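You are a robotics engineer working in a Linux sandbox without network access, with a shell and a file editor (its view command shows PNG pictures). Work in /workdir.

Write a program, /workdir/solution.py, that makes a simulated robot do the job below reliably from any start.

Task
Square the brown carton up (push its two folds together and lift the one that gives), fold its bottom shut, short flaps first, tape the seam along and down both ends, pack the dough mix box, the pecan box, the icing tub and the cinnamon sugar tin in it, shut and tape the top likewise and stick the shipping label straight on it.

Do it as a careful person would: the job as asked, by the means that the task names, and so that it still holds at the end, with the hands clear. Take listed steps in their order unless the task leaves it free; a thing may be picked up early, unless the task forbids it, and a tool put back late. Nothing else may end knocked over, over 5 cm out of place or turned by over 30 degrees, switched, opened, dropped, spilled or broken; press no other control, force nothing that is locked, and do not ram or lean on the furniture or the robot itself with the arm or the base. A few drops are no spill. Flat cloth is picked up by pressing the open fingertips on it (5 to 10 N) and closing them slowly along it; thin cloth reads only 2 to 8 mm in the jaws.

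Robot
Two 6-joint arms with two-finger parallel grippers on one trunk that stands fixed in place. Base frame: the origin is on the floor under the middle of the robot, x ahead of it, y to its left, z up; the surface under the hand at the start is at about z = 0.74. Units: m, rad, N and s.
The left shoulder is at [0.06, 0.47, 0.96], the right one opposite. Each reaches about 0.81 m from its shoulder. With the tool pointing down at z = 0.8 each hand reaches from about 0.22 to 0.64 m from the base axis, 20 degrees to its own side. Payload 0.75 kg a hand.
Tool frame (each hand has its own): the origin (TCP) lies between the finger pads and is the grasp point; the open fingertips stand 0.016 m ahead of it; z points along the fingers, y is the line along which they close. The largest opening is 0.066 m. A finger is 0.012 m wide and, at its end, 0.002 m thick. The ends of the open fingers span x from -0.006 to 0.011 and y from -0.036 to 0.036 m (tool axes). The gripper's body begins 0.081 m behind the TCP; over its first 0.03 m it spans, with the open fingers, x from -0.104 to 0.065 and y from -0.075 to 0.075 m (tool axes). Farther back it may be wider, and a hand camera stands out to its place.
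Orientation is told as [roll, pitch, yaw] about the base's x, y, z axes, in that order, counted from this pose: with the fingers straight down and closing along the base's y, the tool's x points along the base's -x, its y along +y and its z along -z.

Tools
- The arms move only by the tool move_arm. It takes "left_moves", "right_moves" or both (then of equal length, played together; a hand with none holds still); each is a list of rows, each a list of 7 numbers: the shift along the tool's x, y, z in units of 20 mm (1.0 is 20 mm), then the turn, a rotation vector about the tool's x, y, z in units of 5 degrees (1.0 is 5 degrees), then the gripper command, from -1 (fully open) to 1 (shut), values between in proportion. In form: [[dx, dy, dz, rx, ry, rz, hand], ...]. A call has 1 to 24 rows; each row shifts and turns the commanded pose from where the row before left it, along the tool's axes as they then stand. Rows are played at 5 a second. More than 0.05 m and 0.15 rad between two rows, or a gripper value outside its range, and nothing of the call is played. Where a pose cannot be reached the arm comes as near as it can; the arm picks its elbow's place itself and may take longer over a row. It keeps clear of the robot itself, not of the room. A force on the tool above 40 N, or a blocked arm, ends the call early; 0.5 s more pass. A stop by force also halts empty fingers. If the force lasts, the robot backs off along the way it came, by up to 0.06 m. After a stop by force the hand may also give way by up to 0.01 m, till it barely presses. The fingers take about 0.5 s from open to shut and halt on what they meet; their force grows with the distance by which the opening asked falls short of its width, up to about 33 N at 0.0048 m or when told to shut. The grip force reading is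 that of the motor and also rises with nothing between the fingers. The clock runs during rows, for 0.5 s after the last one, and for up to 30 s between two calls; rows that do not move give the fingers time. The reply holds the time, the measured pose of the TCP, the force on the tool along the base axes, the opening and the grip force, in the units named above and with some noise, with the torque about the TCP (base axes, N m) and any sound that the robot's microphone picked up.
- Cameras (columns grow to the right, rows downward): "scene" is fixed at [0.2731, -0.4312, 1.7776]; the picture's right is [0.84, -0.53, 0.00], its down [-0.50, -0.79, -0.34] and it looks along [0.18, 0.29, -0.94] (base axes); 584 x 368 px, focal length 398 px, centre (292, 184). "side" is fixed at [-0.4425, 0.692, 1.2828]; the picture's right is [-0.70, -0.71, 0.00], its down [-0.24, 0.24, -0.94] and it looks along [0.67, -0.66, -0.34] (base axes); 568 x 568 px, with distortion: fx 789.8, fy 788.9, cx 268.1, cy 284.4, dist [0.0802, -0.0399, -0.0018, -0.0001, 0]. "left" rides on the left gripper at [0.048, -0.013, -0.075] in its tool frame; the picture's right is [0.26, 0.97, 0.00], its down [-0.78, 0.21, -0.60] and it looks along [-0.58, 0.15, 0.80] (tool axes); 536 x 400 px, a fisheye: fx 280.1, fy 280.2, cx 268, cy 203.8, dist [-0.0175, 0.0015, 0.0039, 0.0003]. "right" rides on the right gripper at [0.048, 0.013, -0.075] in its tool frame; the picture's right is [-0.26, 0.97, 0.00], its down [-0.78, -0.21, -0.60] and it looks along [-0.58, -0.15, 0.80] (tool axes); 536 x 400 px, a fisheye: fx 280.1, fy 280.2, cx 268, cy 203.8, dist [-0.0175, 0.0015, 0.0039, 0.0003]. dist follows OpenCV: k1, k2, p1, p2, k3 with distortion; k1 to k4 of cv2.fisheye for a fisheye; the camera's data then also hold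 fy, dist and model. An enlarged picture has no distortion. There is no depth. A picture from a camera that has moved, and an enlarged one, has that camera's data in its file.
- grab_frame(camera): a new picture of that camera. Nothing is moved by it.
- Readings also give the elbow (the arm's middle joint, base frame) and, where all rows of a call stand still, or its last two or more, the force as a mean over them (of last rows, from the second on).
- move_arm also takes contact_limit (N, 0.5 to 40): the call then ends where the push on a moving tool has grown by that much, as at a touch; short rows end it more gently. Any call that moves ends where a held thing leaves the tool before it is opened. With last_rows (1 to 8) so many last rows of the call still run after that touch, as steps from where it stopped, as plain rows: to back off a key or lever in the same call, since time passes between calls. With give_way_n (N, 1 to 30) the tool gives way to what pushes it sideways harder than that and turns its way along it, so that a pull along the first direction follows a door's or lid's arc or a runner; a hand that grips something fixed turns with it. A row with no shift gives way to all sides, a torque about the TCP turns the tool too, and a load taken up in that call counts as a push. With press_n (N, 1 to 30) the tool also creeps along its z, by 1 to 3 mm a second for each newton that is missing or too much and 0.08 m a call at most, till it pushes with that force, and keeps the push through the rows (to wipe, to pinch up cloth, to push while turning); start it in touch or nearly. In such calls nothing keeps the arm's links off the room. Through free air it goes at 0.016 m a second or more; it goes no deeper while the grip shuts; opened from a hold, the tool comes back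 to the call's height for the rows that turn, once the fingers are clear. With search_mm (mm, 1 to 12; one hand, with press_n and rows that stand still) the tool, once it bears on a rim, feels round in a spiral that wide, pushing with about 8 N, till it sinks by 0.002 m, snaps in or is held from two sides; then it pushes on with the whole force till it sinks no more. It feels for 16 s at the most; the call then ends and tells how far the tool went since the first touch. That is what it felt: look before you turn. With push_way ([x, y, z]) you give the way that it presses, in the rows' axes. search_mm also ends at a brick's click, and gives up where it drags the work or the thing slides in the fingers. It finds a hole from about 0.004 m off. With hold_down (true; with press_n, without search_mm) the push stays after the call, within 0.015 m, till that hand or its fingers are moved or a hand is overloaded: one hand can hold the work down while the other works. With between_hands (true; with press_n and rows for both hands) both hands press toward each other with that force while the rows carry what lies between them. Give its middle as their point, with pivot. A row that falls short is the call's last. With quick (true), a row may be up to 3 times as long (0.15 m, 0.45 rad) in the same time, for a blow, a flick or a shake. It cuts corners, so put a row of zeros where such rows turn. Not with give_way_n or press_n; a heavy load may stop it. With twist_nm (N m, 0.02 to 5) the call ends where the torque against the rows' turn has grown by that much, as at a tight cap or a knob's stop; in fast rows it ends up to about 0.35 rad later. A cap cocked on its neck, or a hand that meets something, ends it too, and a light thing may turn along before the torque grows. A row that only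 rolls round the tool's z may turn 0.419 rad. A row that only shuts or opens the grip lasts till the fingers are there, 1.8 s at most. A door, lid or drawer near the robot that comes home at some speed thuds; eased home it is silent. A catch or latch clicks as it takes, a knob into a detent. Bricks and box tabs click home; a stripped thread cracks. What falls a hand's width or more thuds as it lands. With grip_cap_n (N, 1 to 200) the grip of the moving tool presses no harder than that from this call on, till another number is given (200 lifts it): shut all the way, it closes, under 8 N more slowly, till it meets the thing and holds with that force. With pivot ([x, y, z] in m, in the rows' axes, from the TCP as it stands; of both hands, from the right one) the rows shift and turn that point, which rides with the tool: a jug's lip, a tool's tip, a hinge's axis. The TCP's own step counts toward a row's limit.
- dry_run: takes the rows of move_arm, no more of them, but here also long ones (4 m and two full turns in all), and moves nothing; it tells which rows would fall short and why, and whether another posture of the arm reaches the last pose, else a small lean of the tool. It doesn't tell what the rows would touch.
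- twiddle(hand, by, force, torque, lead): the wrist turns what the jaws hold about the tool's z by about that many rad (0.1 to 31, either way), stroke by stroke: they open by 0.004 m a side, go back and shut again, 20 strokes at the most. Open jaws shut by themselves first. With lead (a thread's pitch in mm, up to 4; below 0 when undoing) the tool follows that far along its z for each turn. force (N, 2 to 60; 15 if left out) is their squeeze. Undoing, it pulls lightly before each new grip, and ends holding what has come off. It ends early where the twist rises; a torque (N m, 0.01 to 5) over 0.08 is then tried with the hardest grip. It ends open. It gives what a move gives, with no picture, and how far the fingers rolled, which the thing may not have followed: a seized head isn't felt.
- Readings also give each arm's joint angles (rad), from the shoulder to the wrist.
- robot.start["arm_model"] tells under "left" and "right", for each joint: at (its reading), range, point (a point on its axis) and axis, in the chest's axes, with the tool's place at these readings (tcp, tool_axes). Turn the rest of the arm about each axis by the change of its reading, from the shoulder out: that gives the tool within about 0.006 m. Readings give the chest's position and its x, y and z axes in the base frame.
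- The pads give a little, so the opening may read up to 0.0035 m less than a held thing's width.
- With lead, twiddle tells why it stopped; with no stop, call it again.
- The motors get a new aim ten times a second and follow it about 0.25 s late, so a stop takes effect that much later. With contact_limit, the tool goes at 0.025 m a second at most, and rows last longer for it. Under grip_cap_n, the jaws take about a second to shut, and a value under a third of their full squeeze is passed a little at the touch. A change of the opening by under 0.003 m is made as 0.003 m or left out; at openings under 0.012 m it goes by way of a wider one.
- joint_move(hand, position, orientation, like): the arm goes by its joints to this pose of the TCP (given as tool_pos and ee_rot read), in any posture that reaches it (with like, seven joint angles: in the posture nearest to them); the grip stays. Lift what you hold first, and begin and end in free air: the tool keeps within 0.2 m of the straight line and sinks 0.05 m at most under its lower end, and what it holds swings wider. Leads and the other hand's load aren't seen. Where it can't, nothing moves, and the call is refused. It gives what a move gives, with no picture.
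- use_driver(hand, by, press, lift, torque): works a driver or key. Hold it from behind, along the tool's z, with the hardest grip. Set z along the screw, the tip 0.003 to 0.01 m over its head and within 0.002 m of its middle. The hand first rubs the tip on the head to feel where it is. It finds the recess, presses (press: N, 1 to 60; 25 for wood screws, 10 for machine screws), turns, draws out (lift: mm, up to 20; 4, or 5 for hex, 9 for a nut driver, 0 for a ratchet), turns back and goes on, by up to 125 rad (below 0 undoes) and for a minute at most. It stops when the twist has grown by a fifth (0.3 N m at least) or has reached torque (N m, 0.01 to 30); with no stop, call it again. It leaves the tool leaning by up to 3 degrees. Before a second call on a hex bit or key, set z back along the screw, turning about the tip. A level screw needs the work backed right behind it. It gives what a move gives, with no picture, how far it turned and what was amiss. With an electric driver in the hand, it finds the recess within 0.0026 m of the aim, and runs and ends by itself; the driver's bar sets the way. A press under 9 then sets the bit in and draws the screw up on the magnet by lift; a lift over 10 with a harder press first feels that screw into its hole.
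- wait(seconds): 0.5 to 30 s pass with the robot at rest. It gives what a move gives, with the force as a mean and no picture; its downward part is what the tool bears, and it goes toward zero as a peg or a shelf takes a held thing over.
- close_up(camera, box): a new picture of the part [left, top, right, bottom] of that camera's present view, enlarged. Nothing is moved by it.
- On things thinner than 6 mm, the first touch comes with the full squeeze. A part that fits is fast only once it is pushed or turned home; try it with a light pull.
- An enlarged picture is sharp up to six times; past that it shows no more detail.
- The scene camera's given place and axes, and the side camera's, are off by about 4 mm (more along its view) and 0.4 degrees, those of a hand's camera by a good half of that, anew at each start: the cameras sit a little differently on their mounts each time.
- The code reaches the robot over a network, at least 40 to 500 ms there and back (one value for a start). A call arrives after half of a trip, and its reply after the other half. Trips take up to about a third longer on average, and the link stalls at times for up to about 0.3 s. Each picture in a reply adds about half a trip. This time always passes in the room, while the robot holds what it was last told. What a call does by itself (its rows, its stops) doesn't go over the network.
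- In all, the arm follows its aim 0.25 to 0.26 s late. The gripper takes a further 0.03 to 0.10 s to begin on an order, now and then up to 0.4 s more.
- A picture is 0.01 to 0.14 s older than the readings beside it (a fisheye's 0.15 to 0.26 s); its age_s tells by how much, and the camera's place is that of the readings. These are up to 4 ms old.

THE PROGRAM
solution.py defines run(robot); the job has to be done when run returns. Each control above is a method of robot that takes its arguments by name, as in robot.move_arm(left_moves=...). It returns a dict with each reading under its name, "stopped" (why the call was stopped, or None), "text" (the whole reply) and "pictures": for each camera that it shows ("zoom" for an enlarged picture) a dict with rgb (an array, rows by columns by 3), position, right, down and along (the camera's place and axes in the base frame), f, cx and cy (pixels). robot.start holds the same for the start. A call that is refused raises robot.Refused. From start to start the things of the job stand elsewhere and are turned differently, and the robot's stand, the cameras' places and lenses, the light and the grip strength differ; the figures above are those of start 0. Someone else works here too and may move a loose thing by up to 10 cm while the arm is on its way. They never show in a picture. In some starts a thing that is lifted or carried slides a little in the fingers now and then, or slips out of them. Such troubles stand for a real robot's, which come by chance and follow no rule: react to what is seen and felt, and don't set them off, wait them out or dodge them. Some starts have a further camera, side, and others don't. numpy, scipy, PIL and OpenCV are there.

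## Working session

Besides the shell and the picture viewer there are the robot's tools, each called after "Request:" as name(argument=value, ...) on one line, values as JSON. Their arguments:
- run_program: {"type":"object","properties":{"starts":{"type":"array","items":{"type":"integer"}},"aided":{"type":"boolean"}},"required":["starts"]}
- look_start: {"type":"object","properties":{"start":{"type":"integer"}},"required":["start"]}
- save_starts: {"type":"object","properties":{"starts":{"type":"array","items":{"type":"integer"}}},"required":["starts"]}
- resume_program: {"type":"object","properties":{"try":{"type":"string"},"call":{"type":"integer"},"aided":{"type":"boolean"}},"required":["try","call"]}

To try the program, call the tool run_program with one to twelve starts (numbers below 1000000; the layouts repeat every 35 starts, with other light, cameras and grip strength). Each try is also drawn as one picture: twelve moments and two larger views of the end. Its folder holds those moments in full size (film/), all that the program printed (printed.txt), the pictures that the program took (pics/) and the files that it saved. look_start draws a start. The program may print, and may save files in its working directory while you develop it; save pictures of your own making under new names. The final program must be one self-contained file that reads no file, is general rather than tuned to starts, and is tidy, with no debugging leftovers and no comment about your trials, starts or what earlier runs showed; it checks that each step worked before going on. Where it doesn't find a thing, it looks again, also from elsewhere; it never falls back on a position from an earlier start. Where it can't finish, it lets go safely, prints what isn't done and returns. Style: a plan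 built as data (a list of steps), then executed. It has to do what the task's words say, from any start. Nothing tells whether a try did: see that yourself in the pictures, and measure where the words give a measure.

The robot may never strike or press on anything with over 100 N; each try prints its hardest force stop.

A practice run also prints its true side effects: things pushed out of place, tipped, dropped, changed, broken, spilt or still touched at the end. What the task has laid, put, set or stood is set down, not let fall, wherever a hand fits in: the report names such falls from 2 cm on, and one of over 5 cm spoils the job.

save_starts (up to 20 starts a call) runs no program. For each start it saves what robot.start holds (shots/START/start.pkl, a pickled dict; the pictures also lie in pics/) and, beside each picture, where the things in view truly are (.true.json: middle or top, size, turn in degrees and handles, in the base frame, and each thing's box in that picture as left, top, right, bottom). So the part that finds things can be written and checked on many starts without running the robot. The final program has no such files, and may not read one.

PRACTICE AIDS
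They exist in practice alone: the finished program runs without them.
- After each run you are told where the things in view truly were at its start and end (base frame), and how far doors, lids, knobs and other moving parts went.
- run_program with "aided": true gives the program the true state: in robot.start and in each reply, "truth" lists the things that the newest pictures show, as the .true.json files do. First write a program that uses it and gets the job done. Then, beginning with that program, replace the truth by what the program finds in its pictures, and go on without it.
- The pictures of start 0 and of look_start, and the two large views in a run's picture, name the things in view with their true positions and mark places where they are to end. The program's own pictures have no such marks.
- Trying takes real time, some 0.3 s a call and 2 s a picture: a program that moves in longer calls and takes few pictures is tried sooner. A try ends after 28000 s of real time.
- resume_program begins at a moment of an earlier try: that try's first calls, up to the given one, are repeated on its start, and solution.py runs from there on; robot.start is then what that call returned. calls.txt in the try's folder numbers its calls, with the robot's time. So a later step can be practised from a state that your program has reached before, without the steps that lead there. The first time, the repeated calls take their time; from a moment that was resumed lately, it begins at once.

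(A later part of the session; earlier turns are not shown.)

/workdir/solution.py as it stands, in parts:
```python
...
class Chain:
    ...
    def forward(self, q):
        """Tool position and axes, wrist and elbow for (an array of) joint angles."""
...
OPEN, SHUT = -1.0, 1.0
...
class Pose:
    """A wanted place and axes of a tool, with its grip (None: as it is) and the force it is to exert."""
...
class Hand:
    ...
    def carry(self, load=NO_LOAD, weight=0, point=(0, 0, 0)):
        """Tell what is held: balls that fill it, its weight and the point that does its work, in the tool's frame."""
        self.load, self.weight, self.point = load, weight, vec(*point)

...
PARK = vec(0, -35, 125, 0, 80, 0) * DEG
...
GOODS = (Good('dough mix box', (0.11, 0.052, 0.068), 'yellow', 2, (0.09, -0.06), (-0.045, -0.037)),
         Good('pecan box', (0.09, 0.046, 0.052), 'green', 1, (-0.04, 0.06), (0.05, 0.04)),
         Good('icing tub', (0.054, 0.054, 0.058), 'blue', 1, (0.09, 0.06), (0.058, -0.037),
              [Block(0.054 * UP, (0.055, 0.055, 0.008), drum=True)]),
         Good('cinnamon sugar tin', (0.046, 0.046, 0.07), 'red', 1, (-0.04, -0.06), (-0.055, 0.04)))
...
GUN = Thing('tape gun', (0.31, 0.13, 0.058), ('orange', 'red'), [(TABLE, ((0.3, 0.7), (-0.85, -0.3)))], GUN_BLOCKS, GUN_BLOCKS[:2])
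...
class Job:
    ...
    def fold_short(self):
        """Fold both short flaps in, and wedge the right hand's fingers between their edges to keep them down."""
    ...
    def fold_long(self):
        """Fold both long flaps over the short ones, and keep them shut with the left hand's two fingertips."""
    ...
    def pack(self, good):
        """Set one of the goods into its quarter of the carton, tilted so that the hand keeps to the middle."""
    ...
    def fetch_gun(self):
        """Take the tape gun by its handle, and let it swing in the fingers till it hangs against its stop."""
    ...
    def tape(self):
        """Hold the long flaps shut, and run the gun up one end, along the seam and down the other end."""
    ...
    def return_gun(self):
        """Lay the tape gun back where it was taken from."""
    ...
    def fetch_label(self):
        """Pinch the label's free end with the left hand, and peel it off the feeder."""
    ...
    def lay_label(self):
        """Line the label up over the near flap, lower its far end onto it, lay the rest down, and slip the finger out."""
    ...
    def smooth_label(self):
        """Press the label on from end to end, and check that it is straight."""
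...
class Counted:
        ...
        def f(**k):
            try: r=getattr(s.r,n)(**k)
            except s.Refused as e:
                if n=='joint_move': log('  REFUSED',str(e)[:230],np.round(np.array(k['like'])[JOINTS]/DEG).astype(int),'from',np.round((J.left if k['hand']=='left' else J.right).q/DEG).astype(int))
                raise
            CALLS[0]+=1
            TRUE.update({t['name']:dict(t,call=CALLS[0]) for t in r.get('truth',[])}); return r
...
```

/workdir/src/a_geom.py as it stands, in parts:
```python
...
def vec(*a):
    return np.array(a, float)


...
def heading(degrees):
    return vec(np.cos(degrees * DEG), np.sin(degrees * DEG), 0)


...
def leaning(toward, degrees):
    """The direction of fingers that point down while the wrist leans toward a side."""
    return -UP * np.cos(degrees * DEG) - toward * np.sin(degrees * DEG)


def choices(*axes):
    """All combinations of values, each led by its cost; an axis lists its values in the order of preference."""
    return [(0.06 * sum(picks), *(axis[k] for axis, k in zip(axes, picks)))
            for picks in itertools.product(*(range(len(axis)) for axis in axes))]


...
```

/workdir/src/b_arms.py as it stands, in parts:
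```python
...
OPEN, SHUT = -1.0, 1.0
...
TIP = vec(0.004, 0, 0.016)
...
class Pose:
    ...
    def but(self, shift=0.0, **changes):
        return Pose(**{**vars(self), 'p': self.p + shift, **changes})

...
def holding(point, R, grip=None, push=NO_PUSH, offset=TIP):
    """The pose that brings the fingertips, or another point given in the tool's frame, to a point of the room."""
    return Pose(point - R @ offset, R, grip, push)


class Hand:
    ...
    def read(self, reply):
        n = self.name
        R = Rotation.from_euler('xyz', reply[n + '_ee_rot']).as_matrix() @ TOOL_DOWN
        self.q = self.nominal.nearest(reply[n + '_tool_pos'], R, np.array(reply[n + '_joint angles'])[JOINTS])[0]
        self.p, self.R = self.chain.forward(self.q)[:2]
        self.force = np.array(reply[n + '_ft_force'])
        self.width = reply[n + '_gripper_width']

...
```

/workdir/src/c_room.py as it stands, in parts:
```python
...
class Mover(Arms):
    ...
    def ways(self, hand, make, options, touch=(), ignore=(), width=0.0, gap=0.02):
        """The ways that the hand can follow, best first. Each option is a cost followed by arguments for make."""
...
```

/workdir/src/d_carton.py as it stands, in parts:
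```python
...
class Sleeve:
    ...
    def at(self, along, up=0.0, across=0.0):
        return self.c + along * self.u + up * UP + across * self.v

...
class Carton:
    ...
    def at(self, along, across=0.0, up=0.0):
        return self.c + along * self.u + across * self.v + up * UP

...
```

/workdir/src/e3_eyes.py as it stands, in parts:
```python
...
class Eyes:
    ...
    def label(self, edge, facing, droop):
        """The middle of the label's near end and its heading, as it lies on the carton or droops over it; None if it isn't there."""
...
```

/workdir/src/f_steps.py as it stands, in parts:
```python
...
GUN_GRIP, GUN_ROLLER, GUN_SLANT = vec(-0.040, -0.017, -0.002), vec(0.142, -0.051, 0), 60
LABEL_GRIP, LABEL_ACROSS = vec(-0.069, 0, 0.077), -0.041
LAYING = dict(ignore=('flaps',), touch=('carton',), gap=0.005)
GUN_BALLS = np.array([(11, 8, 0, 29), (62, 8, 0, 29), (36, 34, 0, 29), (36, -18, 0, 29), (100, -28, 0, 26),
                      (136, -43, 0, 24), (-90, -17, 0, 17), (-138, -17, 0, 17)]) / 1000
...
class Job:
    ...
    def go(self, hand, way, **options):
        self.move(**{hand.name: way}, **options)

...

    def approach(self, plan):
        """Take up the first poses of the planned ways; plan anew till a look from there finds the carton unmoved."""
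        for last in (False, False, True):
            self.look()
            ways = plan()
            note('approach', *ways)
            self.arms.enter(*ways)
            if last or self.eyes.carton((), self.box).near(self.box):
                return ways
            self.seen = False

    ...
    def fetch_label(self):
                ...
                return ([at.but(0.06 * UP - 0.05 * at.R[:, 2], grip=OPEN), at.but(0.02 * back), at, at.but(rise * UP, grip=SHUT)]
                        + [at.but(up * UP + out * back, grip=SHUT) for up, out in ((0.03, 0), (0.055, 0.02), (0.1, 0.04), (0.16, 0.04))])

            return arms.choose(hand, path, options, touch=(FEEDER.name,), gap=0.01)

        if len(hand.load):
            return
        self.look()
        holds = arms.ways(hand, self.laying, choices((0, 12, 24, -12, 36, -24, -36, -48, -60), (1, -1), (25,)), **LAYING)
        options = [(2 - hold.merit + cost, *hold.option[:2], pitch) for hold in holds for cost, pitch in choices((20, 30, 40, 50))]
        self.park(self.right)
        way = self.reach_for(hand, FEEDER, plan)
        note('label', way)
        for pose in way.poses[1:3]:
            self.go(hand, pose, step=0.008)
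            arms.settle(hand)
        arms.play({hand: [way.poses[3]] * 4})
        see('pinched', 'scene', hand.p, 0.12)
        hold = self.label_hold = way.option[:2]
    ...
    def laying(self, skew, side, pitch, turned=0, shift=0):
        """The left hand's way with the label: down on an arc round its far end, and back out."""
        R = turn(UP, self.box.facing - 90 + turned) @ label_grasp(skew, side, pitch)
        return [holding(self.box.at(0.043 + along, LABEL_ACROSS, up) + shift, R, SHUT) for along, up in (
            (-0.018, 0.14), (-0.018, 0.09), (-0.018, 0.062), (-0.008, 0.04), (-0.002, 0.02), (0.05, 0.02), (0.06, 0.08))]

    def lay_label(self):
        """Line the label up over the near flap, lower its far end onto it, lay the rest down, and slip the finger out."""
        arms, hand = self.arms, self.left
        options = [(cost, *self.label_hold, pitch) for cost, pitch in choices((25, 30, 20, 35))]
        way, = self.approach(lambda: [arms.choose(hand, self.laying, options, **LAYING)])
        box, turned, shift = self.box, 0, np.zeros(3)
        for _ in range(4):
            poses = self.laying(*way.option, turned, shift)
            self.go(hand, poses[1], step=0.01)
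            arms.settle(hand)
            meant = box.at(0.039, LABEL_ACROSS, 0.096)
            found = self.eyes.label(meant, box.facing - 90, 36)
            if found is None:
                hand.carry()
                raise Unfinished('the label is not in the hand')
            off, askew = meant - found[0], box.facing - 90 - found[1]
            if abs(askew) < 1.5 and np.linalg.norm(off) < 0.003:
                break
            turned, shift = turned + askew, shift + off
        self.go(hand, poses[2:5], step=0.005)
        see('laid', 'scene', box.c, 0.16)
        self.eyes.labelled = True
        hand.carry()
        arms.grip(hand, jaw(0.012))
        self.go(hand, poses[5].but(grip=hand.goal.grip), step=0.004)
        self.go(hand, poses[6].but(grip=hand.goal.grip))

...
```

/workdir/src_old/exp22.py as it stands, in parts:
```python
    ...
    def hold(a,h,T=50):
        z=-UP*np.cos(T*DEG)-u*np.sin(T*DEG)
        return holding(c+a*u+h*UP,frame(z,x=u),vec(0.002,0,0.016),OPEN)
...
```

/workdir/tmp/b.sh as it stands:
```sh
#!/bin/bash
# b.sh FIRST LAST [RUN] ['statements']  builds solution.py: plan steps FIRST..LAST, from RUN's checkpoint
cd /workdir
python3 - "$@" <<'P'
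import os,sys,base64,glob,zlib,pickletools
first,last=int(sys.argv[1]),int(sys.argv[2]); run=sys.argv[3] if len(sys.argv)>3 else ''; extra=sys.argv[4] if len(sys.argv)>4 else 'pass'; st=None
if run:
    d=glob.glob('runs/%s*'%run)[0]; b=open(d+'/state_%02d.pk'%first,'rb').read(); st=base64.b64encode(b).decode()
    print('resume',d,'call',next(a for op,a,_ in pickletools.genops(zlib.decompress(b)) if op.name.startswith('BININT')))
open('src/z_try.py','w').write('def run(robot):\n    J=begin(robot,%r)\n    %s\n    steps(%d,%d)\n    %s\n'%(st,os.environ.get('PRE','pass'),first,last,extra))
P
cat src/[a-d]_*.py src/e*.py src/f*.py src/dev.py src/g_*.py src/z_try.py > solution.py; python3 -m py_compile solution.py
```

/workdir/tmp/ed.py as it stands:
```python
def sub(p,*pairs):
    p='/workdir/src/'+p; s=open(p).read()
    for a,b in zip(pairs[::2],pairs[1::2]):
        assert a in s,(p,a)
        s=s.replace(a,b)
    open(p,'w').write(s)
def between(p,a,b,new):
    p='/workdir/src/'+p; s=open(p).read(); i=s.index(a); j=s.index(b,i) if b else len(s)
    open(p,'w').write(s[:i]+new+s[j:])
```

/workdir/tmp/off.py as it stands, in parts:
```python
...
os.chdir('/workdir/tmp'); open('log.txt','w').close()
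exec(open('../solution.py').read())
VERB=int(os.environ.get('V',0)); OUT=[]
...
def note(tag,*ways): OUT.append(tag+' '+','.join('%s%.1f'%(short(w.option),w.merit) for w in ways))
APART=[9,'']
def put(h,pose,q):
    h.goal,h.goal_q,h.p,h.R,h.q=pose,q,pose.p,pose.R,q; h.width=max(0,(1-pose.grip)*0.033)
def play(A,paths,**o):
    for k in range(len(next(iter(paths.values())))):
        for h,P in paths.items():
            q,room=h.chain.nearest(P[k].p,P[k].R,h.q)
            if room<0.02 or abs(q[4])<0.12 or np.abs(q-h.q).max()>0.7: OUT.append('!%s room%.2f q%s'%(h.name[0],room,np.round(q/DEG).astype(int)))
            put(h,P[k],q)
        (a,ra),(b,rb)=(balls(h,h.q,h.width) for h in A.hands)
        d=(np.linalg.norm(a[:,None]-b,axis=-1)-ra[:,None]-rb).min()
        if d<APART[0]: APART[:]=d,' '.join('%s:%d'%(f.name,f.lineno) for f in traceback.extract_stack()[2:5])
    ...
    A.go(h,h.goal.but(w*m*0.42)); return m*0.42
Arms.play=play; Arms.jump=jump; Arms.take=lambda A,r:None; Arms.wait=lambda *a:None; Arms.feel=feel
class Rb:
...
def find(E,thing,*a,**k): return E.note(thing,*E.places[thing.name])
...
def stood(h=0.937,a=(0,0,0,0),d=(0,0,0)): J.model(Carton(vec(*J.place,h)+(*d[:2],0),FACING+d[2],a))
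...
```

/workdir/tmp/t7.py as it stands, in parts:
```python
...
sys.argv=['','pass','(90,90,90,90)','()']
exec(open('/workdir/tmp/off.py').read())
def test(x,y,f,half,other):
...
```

```bash
cd /workdir && S='[0,8,31,32,9,10]' W=420 python3 tmp/off.py '
f,a=E.places["label feeder"]; OUT.append("feeder %s %.0f place %.3f edge %.2f"%(np.round(f[:2],3),a,J.place[0],E.edge))
for d in ((0,-0.015,0),(0,-0.03,0),(-0.015,-0.015,0),(0.015,-0.015,0),(0.03,-0.03,0),(0,0,8),(0,-0.01,8)):
    stood(0.853,(90,90,90,90),d); J.seen=True; J.left.carry(); J.park(J.left)
    try: J.fetch_label()
    except Unfinished as e: OUT.append("NONE")
'; S='[32]' W=1500 python3 tmp/off.py '
for d in ((0,0,0),(0,-0.015,0),(0,-0.03,0),(-0.015,-0.015,0),(0.015,-0.015,0),(0,-0.01,8)):
    OUT.append("\n%s"%(d,)); J.holding_shut=False
    try:
        for h in J.arms.hands: h.carry(); J.park(h)
        stood(0.853,(0,0,0,0),d); J.seen=True; J.splay(); J.fold_short(); J.fold_long()
    except Unfinished as e: OUT.append("UNF"+str(e))
' | sed 's/approach //g'
```

```text
0 feeder [0.59 0.01] 0 place 0.390 edge 0.25 label (0,1,40)1.8 label (0,1,40)1.7 label (0,1,40)1.8 label (0,1,40)1.8 label (0,1,40)1.5 label (0,1,40)1.8 label (-12,1,30)1.7 |306 fetch_label:1891 go:1201 move:1196 1s
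8 feeder [0.617 0.09 ] 34 place 0.390 edge 0.26 label (-12,-1,40)-0.7 label (-12,-1,40)-0.6 label (-12,-1,40)-0.6 NONE NONE label (-12,-1,40)0.1 label (-12,-1,40)0.2 |347 fetch_label:1891 go:1201 move:1196 1s
31 feeder [0.607 0.025] 4 place 0.415 edge 0.32 label (0,1,40)1.6 label (0,1,40)1.3 label (0,1,40)1.6 label (0,1,40)1.6 label (0,1,40)0.7 label (0,1,40)1.5 label (-12,1,30)1.5 |315 fetch_label:1891 go:1201 move:1196 1s
32 feeder [0.585 0.028] 9 place 0.390 edge 0.20 label (0,1,50)1.4 label (0,1,40)1.4 label (0,1,40)1.5 label (0,-1,50)0.9 label (0,1,40)1.2 label (-12,1,40)1.6 label (-12,1,40)1.7 |297 fetch_label:1891 go:1201 move:1196 1s
9 feeder [0.644 0.183] 31 place 0.392 edge 0.30 label (0,1,50)1.6 label (0,1,50)1.5 label (0,1,50)1.6 label (0,1,50)1.6 label (0,1,50)1.2 label (-12,1,30)1.7 label (-12,1,30)1.7 |424 fetch_label:1891 go:1201 move:1196 1s
10 feeder [0.571 0.036] -1 place 0.390 edge 0.22 label (0,1,40)1.9 label (0,1,40)1.8 label (0,1,40)1.9 label (0,1,40)1.9 label (0,1,40)1.5 label (0,1,40)1.8 label (-12,1,30)1.7 |328 fetch_label:1891 go:1201 move:1196 1s
32 
(0, 0, 0) (45,0,1)1.8,(1,20)1.9 (8,12)2.0,(58)2.0 S3 (70,-1)1.4,(35,210)2.0 
(0, -0.015, 0) (45,0,1)1.8,(1,20)1.9 (8,12)2.0,(58)2.0 S3 (70,1)1.0,(35,210)2.0 
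(0, -0.03, 0) (45,0,1)1.8,(1,20)1.9 (8,12)2.0,(58)2.0 S3 (70,1)0.9,(35,210)2.0 
(-0.015, -0.015, 0) (45,0,1)1.8,(1,20)1.9 (8,12)2.0,(58)2.0 UNFthe left hand has no free way within its reach 
(0.015, -0.015, 0) (45,0,1)1.8,(1,20)1.9 (8,12)2.0,(58)2.0 S3 (70,-1)1.4,(35,210)2.0 
(0, -0.01, 8) (45,0,1)1.8,(1,10)2.0 (8,12)2.0,(58)2.0 UNFthe left hand has no free way within its reach |22 fold_short:1491 go:1201 move:1196 4s
```

```bash
cd /workdir && S='[32]' WHY=1 W=2500 python3 tmp/off.py '
for h0,d in ((0.853,(-0.015,-0.015,0)),(0.853,(0,-0.01,8)),(0.937,(0,-0.01,8)),(0.937,(-0.015,-0.015,0))):
    OUT.append("\n%s"%(d,)); J.holding_shut=False
    try:
        for h in J.arms.hands: h.carry(); J.park(h)
        stood(h0,(0,0,0,0),d); J.seen=True; J.fold_short(); J.fold_long()
    except Unfinished as e: OUT.append("UNF"+str(e))
' | sed 's/approach //g'; S='[8]' WHY=1 W=4000 python3 tmp/off.py '
stood(0.853,(90,90,90,90)); A=J.arms; h=J.left
for p in (15,25,35,45):
    OUT.append("\nlay %d "%p+" ".join("%s%.1f"%(w.option[:2],w.merit) for w in A.ways(h,J.laying,[(0,s,k,p) for s in range(-72,49,12) for k in (1,-1)],**LAYING)))
foot,facing=E.places["label feeder"]
def path(skew, side, pitch):
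    back, rise = -heading(facing), 0.024 * np.sin(pitch * DEG)
    at = holding(foot + turn(UP, facing) @ LABEL_GRIP, turn(UP, facing) @ label_grasp(skew, side, pitch), jaw(0.03))
    return ([at.but(0.06 * UP - 0.05 * at.R[:, 2], grip=OPEN), at.but(0.02 * back), at, at.but(rise * UP, grip=SHUT)]
            + [at.but(up * UP + out * back, grip=SHUT) for up, out in ((0.03, 0), (0.055, 0.02), (0.1, 0.04), (0.16, 0.04))])
for p in (20,30,40,50):
    OUT.append("\nget %d "%p+" ".join("%s%.1f"%(w.option[:2],w.merit) for w in A.ways(h,path,[(0,s,k,p) for s in range(-72,49,12) for k in (1,-1)],touch=("label feeder",),gap=0.01)))
'
```

```text
32 
(-0.015, -0.015, 0) (8,12)2.0,(58)2.0 S3 (52,-1)1.0,(35,210)2.0 
(0, -0.01, 8) (8,12)2.0,(58)2.0 S3 (52,1)1.0,(35,210)2.0 
(0, -0.01, 8) (8,12)2.0,(58)2.0 S3 (58,1)1.9,(35,210)2.0 
(-0.015, -0.015, 0) (8,12)2.0,(58)2.0 S3 (52,1)1.9,(35,210)2.0 |-1 fold_long:1537 move:1196 move:339 2s
8 
lay 15 (-12, 1)1.3 (-12, -1)1.3 (-12, 1)1.0 (-12, -1)1.0 (0, -1)0.7 (0, -1)0.2 
lay 25 (0, 1)2.0 (12, 1)1.9 (0, -1)1.7 (12, -1)1.7 (-12, 1)1.0 (-12, -1)0.7 
lay 35 (0, 1)2.0 (0, -1)1.6 (-36, 1)1.4 (-36, -1)1.4 (-12, 1)1.0 (12, -1)0.7 
lay 45 (-36, -1)2.0 (-36, 1)2.0 (-48, 1)1.8 (-48, 1)1.7 (-36, -1)1.7 (-36, 1)1.6 (-12, 1)1.6 (-12, -1)1.6 (-48, -1)1.2 (-24, -1)1.1 (-24, 1)1.1 (-24, -1)0.8 (-48, -1)0.8 (-24, 1)0.8 
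get 20 (-48, 1)2.0 (-48, -1)2.0 (-60, 1)1.9 (-60, -1)1.9 (-36, -1)1.9 (-48, 1)1.7 (-60, 1)1.7 (-48, -1)1.7 (-60, -1)1.7 (-72, 1)1.7 (-36, -1)1.6 (-72, -1)1.6 (-24, -1)1.4 (-24, -1)1.1 (-36, 1)1.1 (-36, 1)0.7 
get 30 (-36, 1)2.0 (-48, 1)2.0 (-48, -1)2.0 (-36, -1)2.0 (-60, 1)1.9 (-60, -1)1.9 (-24, 1)1.7 (-48, 1)1.7 (-48, -1)1.7 (-60, 1)1.7 (-60, -1)1.7 (-36, -1)1.7 (-72, 1)1.7 (-72, -1)1.7 (-36, 1)1.7 (-24, -1)1.5 (-24, -1)1.5 (-24, 1)1.0 (-12, -1)0.7 
get 40 (-24, 1)2.0 (-36, 1)2.0 (-48, 1)2.0 (-48, -1)2.0 (-36, -1)1.9 (-48, -1)1.7 (-48, 1)1.7 (-36, -1)1.7 (-72, 1)1.7 (-72, -1)1.7 (-24, -1)1.7 (-60, -1)1.6 (-60, 1)1.6 (-36, 1)1.4 (-60, -1)1.4 (-60, 1)1.3 (-12, -1)0.9 
get 50 (-36, 1)2.0 (-24, 1)2.0 (-36, -1)1.7 (-24, -1)1.7 (-72, -1)1.6 (-48, -1)1.5 (-48, 1)1.5 (-72, 1)1.5 (-48, -1)1.2 (-48, 1)1.2 (-36, -1)1.1 (-60, -1)1.0 (-60, 1)1.0 (-60, -1)0.7 (-60, 1)0.7 (-36, 1)0.7 |9000  0s
```

```bash
cd /workdir && S='[32]' WHY=1 W=2500 python3 tmp/off.py '
for h0,d in ((0.853,(-0.015,-0.015,0)),(0.853,(0,-0.01,8))):
    OUT.append("\n%s"%(d,)); J.holding_shut=False
    try:
        for h in J.arms.hands: h.carry(); J.park(h)
        stood(h0,(0,0,-25,-25),d); J.seen=True; J.fold_short(); J.fold_long()
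    except Unfinished as e: OUT.append("UNF"+str(e))
' | sed 's/approach //g'
```

```text
32 
(-0.015, -0.015, 0) (8,12)2.0,(58)2.0 
    (70, 1) fl0 room 0.18@1 q5 29@2 jump 0.76 gap -3@5 ['dough mix box'] q[  61   35  102 -164   30   15] 
    (70, -1) fl1 room 0.34@5 q5 28@2 jump 0.80 gap -8@5 ['dough mix box'] q[  78   51   81   69  -56 -110] 
    (46, -1) fl0 room 0.13@5 q5 12@1 jump 1.37 gap -4@5 ['carton'] q[ 80  62  49 -77  72  37] 
    (64, -1) fl1 room 0.31@5 q5 19@1 jump 1.14 gap -14@5 ['dough mix box'] q[  79   52   75   79  -58 -119] UNFthe left hand has no free way within its reach 
(0, -0.01, 8) (8,12)2.0,(58)2.0 
    (58, 1) fl1 room -0.02@1 q5 15@1 jump 1.17 gap 1@5 ['dough mix box'] q[ 61  32  99  39 -15 176] 
    (58, 1) fl0 room 0.19@5 q5 15@1 jump 1.17 gap 1@5 ['dough mix box'] q[  80   59   60  -86   69 -131] 
    (46, 1) fl0 room 0.01@5 q5 5@1 jump 0.81 gap 1@5 ['carton'] q[  81   69   35  -74   81 -148] 
    (58, -1) fl1 room 0.17@5 q5 13@1 jump 1.20 gap 3@5 ['dough mix box'] q[  80   60   57   95  -69 -133] UNFthe left hand has no free way within its reach |22 fold_short:1491 go:1201 move:1196 1s
```

```bash
cd /workdir && cat > tmp/e.py <<'E'
exec(open('/workdir/tmp/ed.py').read())
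sub('f_steps.py',
"""        holds = arms.ways(hand, self.laying, choices((0, 12, 24, -12, 36, -24, -36, -48, -60), (1, -1), (25,)), **LAYING)
        options = [(2 - hold.merit + cost, *hold.option[:2], pitch) for hold in holds for cost, pitch in choices((20, 30, 40, 50))]
""","""        layings = arms.ways(hand, self.laying, choices((0, 12, -12, 24, -24, -36, -48), (1, -1), LABEL_PITCHES), **LAYING)
        holds = {way.option[:2]: way.merit for way in reversed(layings)}
        options = [(cost - merit, *hold, pitch) for hold, merit in holds.items() for cost, pitch in choices((20, 30, 40))]
""",
"""        return [holding(self.box.at(0.043 + along, LABEL_ACROSS, up) + shift, R, SHUT) for along, up in (
            (-0.018, 0.14), (-0.018, 0.09), (-0.018, 0.062), (-0.008, 0.04), (-0.002, 0.02), (0.05, 0.02), (0.06, 0.08))]
""","""        arc = [0.1 * heading(angle)[:2] + (-0.056 - 0.0004 * (36 - min(angle, 36)) / 6, 0.003) for angle in np.linspace(pitch + LABEL_DROOP, 10, 4)]
        track = [arc[0] + (0, 0.075), arc[0] + (0, 0.028), *arc, (0.093, 0.02), (0.103, 0.08)]
        return [holding(self.box.at(along, LABEL_ACROSS, up) + shift, R, SHUT) for along, up in track]
""".replace("(-0.056 - 0.0004 * (36 - min(angle, 36)) / 6, 0.003)","(-0.057, 0.003)"),
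"for cost, pitch in choices((25, 30, 20, 35))]","for cost, pitch in choices(LABEL_PITCHES)]",
"""        for _ in range(4):
            poses = self.laying(*way.option, turned, shift)
""","""        meant = way.poses[1].p + way.poses[1].R @ TIP + 0.014 * leaning(box.u, 90 - way.option[2]) * -1
        for _ in range(4):
            poses = self.laying(*way.option, turned, shift)
""".replace("+ 0.014 * leaning(box.u, 90 - way.option[2]) * -1","- 0.014 * leaning(box.u, 90 - way.option[2])"),
"""            meant = box.at(0.039, LABEL_ACROSS, 0.096)
""","",
"self.eyes.label(meant, box.facing - 90, 36)","self.eyes.label(meant, box.facing - 90, way.option[2] + LABEL_DROOP)",
"self.go(hand, poses[2:5], step=0.005)","self.go(hand, poses[2:-2], step=0.005)",
"poses[5].but(grip","poses[-2].but(grip","poses[6].but(grip=hand.goal.grip))","poses[-1].but(grip=hand.goal.grip))",
"LABEL_GRIP, LABEL_ACROSS = vec(-0.069, 0, 0.077), -0.041\n","LABEL_GRIP, LABEL_ACROSS = vec(-0.069, 0, 0.077), -0.041\nLABEL_PITCHES, LABEL_DROOP = (25, 30, 35, 40, 45), 11\n")
E
python3 tmp/e.py && tmp/b.sh 0 23 && W=200 S='[0,2,5,8,9,10,18,19,22,29,30,31,32]' python3 tmp/off.py '
stood(0.853,(90,90,90,90)); J.seen=True
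for d in ((0,0,0),(0.02,0.02,0),(0.03,-0.01,10),(-0.01,0.02,-8)):
    stood(0.853,(90,90,90,90),d); J.seen=True; J.left.carry(); J.park(J.left)
    try: J.fetch_label(); J.lay_label()
    except Unfinished as e: OUT.append("NONE")
' | sed 's/approach //g; s/label /|/g'
```

```text
0 |(0,1,40)3.6 (0,1,25)2.0 |(-36,-1,20)3.1 (-36,-1,40)1.8 |(-12,1,40)3.7 (-12,1,25)2.0 |(-36,-1,20)3.1 (-36,-1,40)1.8 |199 lay_label:1912 go:1202 move:1197 1s
2 |(0,1,40)3.9 (0,1,25)2.0 |(0,1,40)3.9 (0,1,25)2.0 |(-12,1,20)3.8 (-12,1,25)2.0 |(0,1,40)3.5 (0,1,25)1.6 |199 lay_label:1912 go:1202 move:1197 1s
5 |(0,1,20)3.7 (0,1,25)2.0 |(12,1,20)3.9 (12,1,25)2.0 |(-12,1,20)3.3 (-12,1,25)1.8 |(12,1,20)3.9 (12,1,25)2.0 |200 lay_label:1912 go:1202 move:1197 1s
8 |(-36,-1,20)3.3 (-36,-1,40)1.7 |(-36,-1,20)3.4 (-36,-1,40)1.7 |(-12,-1,40)2.2 (-12,-1,25)1.6 |(-36,-1,20)3.4 (-36,-1,40)1.7 |205 lay_label:1912 go:1202 move:1197 1s
9 |(0,1,40)3.6 (0,1,25)2.0 |(0,1,40)3.6 (0,1,25)2.0 |(-12,1,30)3.8 (-12,1,25)2.0 |(-36,-1,20)3.4 (-36,-1,40)1.8 |199 lay_label:1912 go:1202 move:1197 1s
10 |(0,1,40)3.9 (0,1,25)2.0 |(0,1,40)3.7 (0,1,25)2.0 |(-12,1,30)3.8 (-12,1,25)2.0 |(0,1,40)3.2 (0,1,25)1.6 |199 lay_label:1912 go:1202 move:1197 1s
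18 |(0,1,30)3.8 (0,1,25)2.0 |(0,-1,20)3.6 (0,-1,25)1.6 |(-12,1,20)3.2 (-12,1,25)2.0 |(-36,-1,20)3.4 (-36,-1,40)1.8 |199 lay_label:1912 go:1202 move:1197 1s
19 |(0,1,20)4.0 (0,1,25)2.0 |(0,1,20)4.0 (0,1,25)2.0 |(-12,1,20)3.1 (-12,1,25)1.9 |(12,1,20)3.9 (12,1,25)2.0 |199 lay_label:1912 go:1202 move:1197 1s
22 |(12,1,20)3.8 (12,1,25)1.9 |(12,1,20)3.9 (12,1,25)2.0 |(-12,1,20)3.8 (-12,1,25)1.9 |(12,1,20)3.9 (12,1,25)2.0 |192 lay_label:1912 go:1202 move:1197 1s
29 |(0,1,30)3.9 (0,1,25)2.0 |(0,1,40)3.9 (0,1,25)2.0 |(-12,1,30)3.8 (-12,1,25)2.0 |(0,1,40)3.5 (0,1,25)1.6 |199 lay_label:1912 go:1202 move:1197 1s
30 |(0,1,20)4.0 (0,1,25)2.0 |(0,1,30)3.9 (0,1,25)2.0 |(-12,1,20)3.6 (-12,1,25)1.7 |(12,1,30)3.5 (12,1,25)2.0 |200 lay_label:1912 go:1202 move:1197 1s
31 |(-36,-1,20)3.2 (-36,-1,35)1.5 |(-36,-1,20)3.2 (-36,-1,35)1.5 |(-12,1,40)3.6 (-12,1,25)1.8 |(-36,-1,20)3.3 (-36,-1,40)1.6 |199 lay_label:1912 go:1202 move:1197 1s
32 |(-36,-1,20)3.3 (-36,-1,40)1.7 |(-36,-1,20)3.4 (-36,-1,40)1.8 |(-12,1,40)3.7 (-12,1,25)2.0 |(-36,-1,20)3.4 (-36,-1,40)1.8 |199 lay_label:1912 go:1202 move:1197 1s
```

```bash
cd /workdir && cat > tmp/sweep.txt <<'E'
rng=np.random.default_rng(s); J.attempt=0
def stage(tag,f):
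    n=len(OUT); APART[:]=9,''
    try: f(); ms=[float(x) for o in OUT[n:] if o[0]!='!' for x in __import__('re').findall(r'\)(-?\d\.\d)',o)]; bad=[o for o in OUT[n:] if o[0]=='!']; r=('%s%.1f'%(tag,min(ms)) if ms and min(ms)<0.8 else '')+(' %s%s'%(tag,bad[0]) if bad else '')+(' %s apart%.0f'%(tag,APART[0]*1000) if APART[0]<0 else '')
    except Unfinished as e: r=tag+' UNF '+str(e)[:30]
    del OUT[n:]
    if r: OUT.append(r)
def reset():
    J.holding_shut=False
    for h in J.arms.hands: h.carry(); put(h,Pose(*h.chain.forward(PARK)[:2],OPEN),PARK)
    E.find(GUN)
for rep in range(2):
    d=(rng.uniform(-0.01,0.035),rng.uniform(-0.015,0.02),rng.uniform(-4,8)); OUT.append('B(%.0f,%.0f,%.0f)'%(d[0]*1000,d[1]*1000,d[2]))
    for g in GOODS: E.note(g,g.waiting,60)
    reset(); stood(0.937,(0,0,0,0),d); J.seen=True
    stage('fold',lambda:(J.fold_short(),J.fold_long())); stage('tape',lambda:(J.fetch_gun(),J.tape(),J.return_gun()))
    reset(); stood(0.937,(90,90,90,90),d); J.seen=True
    stage('swivel',J.swivel); stage('tip',J.tip_over); stage('stand',J.stand_up)
    d=(rng.uniform(-0.012,0.012),rng.uniform(-0.012,0.012),rng.uniform(-5,5)); OUT.append('T(%.0f,%.0f,%.0f)'%(d[0]*1000,d[1]*1000,d[2]))
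    reset(); stood(0.853,(0,0,0,0),d); J.seen=True
    stage('splay',J.splay)
    for g in GOODS: stage(g.name[:3],lambda:J.pack(g)); J.room.pop(g.name,0); J.right.carry()
    stage('fold',lambda:(J.fold_short(),J.fold_long())); stage('tape',lambda:(J.fetch_gun(),J.tape(),J.return_gun()))
    reset(); stood(0.853,(90,90,90,90),d); J.seen=True
    stage('label',lambda:(J.fetch_label(),J.lay_label(),J.smooth_label()))
E
sed -i 's/^Arms.play=play;/_rip=Job.go\nArms.play=play;/' tmp/off.py
python3 - <<'E'
s=open('/workdir/tmp/off.py').read()
if 'A.heard' not in s:
    s=s.replace("def play(A,paths,**o):\n","def play(A,paths,**o):\n    A.heard+=' rip'\n"); open('/workdir/tmp/off.py','w').write(s)
E
cp solution.py tmp/sol_off.py; sed -i "s#exec(open('../solution.py').read())#exec(open(os.environ.get('SOL','../solution.py')).read())#" tmp/off.py
(SOL=sol_off.py W=600 nohup python3 -u tmp/off.py "$(cat tmp/sweep.txt)" > tmp/sweep.out 2>&1 &); sleep 45; cat tmp/sweep.out
```

```text
0 B(19,-6,-4)  tape!r room-0.01 q[ 95  55  11 -60 112  16] T(-12,8,4) B(17,11,3)  tape!r room-0.02 q[ 98  51  11 -61 112  11] T(10,8,-5)  tape!r room-0.02 q[ 96  71  16 -68 110  23] |190 stage:4 <lambda>:25 smooth_label:1949 7s
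1 B(13,18,-2) tape UNF the right hand has no free way T(11,-5,-1)  tape!r room0.02 q[ 97  50  18 -59 111  18] B(27,-1,3)  tape!r room-0.03 q[ 97  48  11 -61 112   8] T(-11,6,0)  tape!r room0.01 q[100  52  17 -59 112  19] |192 stage:4 <lambda>:25 smooth_label:1949 7s
2 B(2,-5,6)  tape!r room-0.06 q[102  45  11 -63 115   5] T(-10,2,2) B(-2,-13,-1)  tape!r room-0.03 q[ 99  51  11 -62 115  12] T(4,1,-3)  tape!r room-0.02 q[ 96  58  11 -59 112  20] |190 stage:4 <lambda>:25 smooth_label:1949 7s
3 B(-6,-7,6)  tape!r room-0.07 q[103  45  11 -64 116   6] T(2,-10,-1) B(12,-9,5)  tape!r room-0.05 q[101  45  11 -63 115   5] T(-9,-3,0) |192 stage:4 <lambda>:25 smooth_label:1949 7s
4 B(32,3,8) T(-10,3,-1)  tape!r room-0.06 q[101  73  19 -73 112  23] B(26,-9,6) T(1,10,-0)  tape!r room-0.02 q[101  71  23 -72 110  25] |192 stage:4 <lambda>:25 smooth_label:1949 7s
5 B(26,13,2)  tape!r room-0.03 q[ 94  51  11 -59 109   9] T(-5,-11,-1) B(8,-13,-3)  tape!r room-0.04 q[ 93  53  11 -60 111  13] T(12,4,-3)  tape!r room0.00 q[ 93  56  14 -58 108  18] |190 stage:4 <lambda>:25 smooth_label:1949 7s
```

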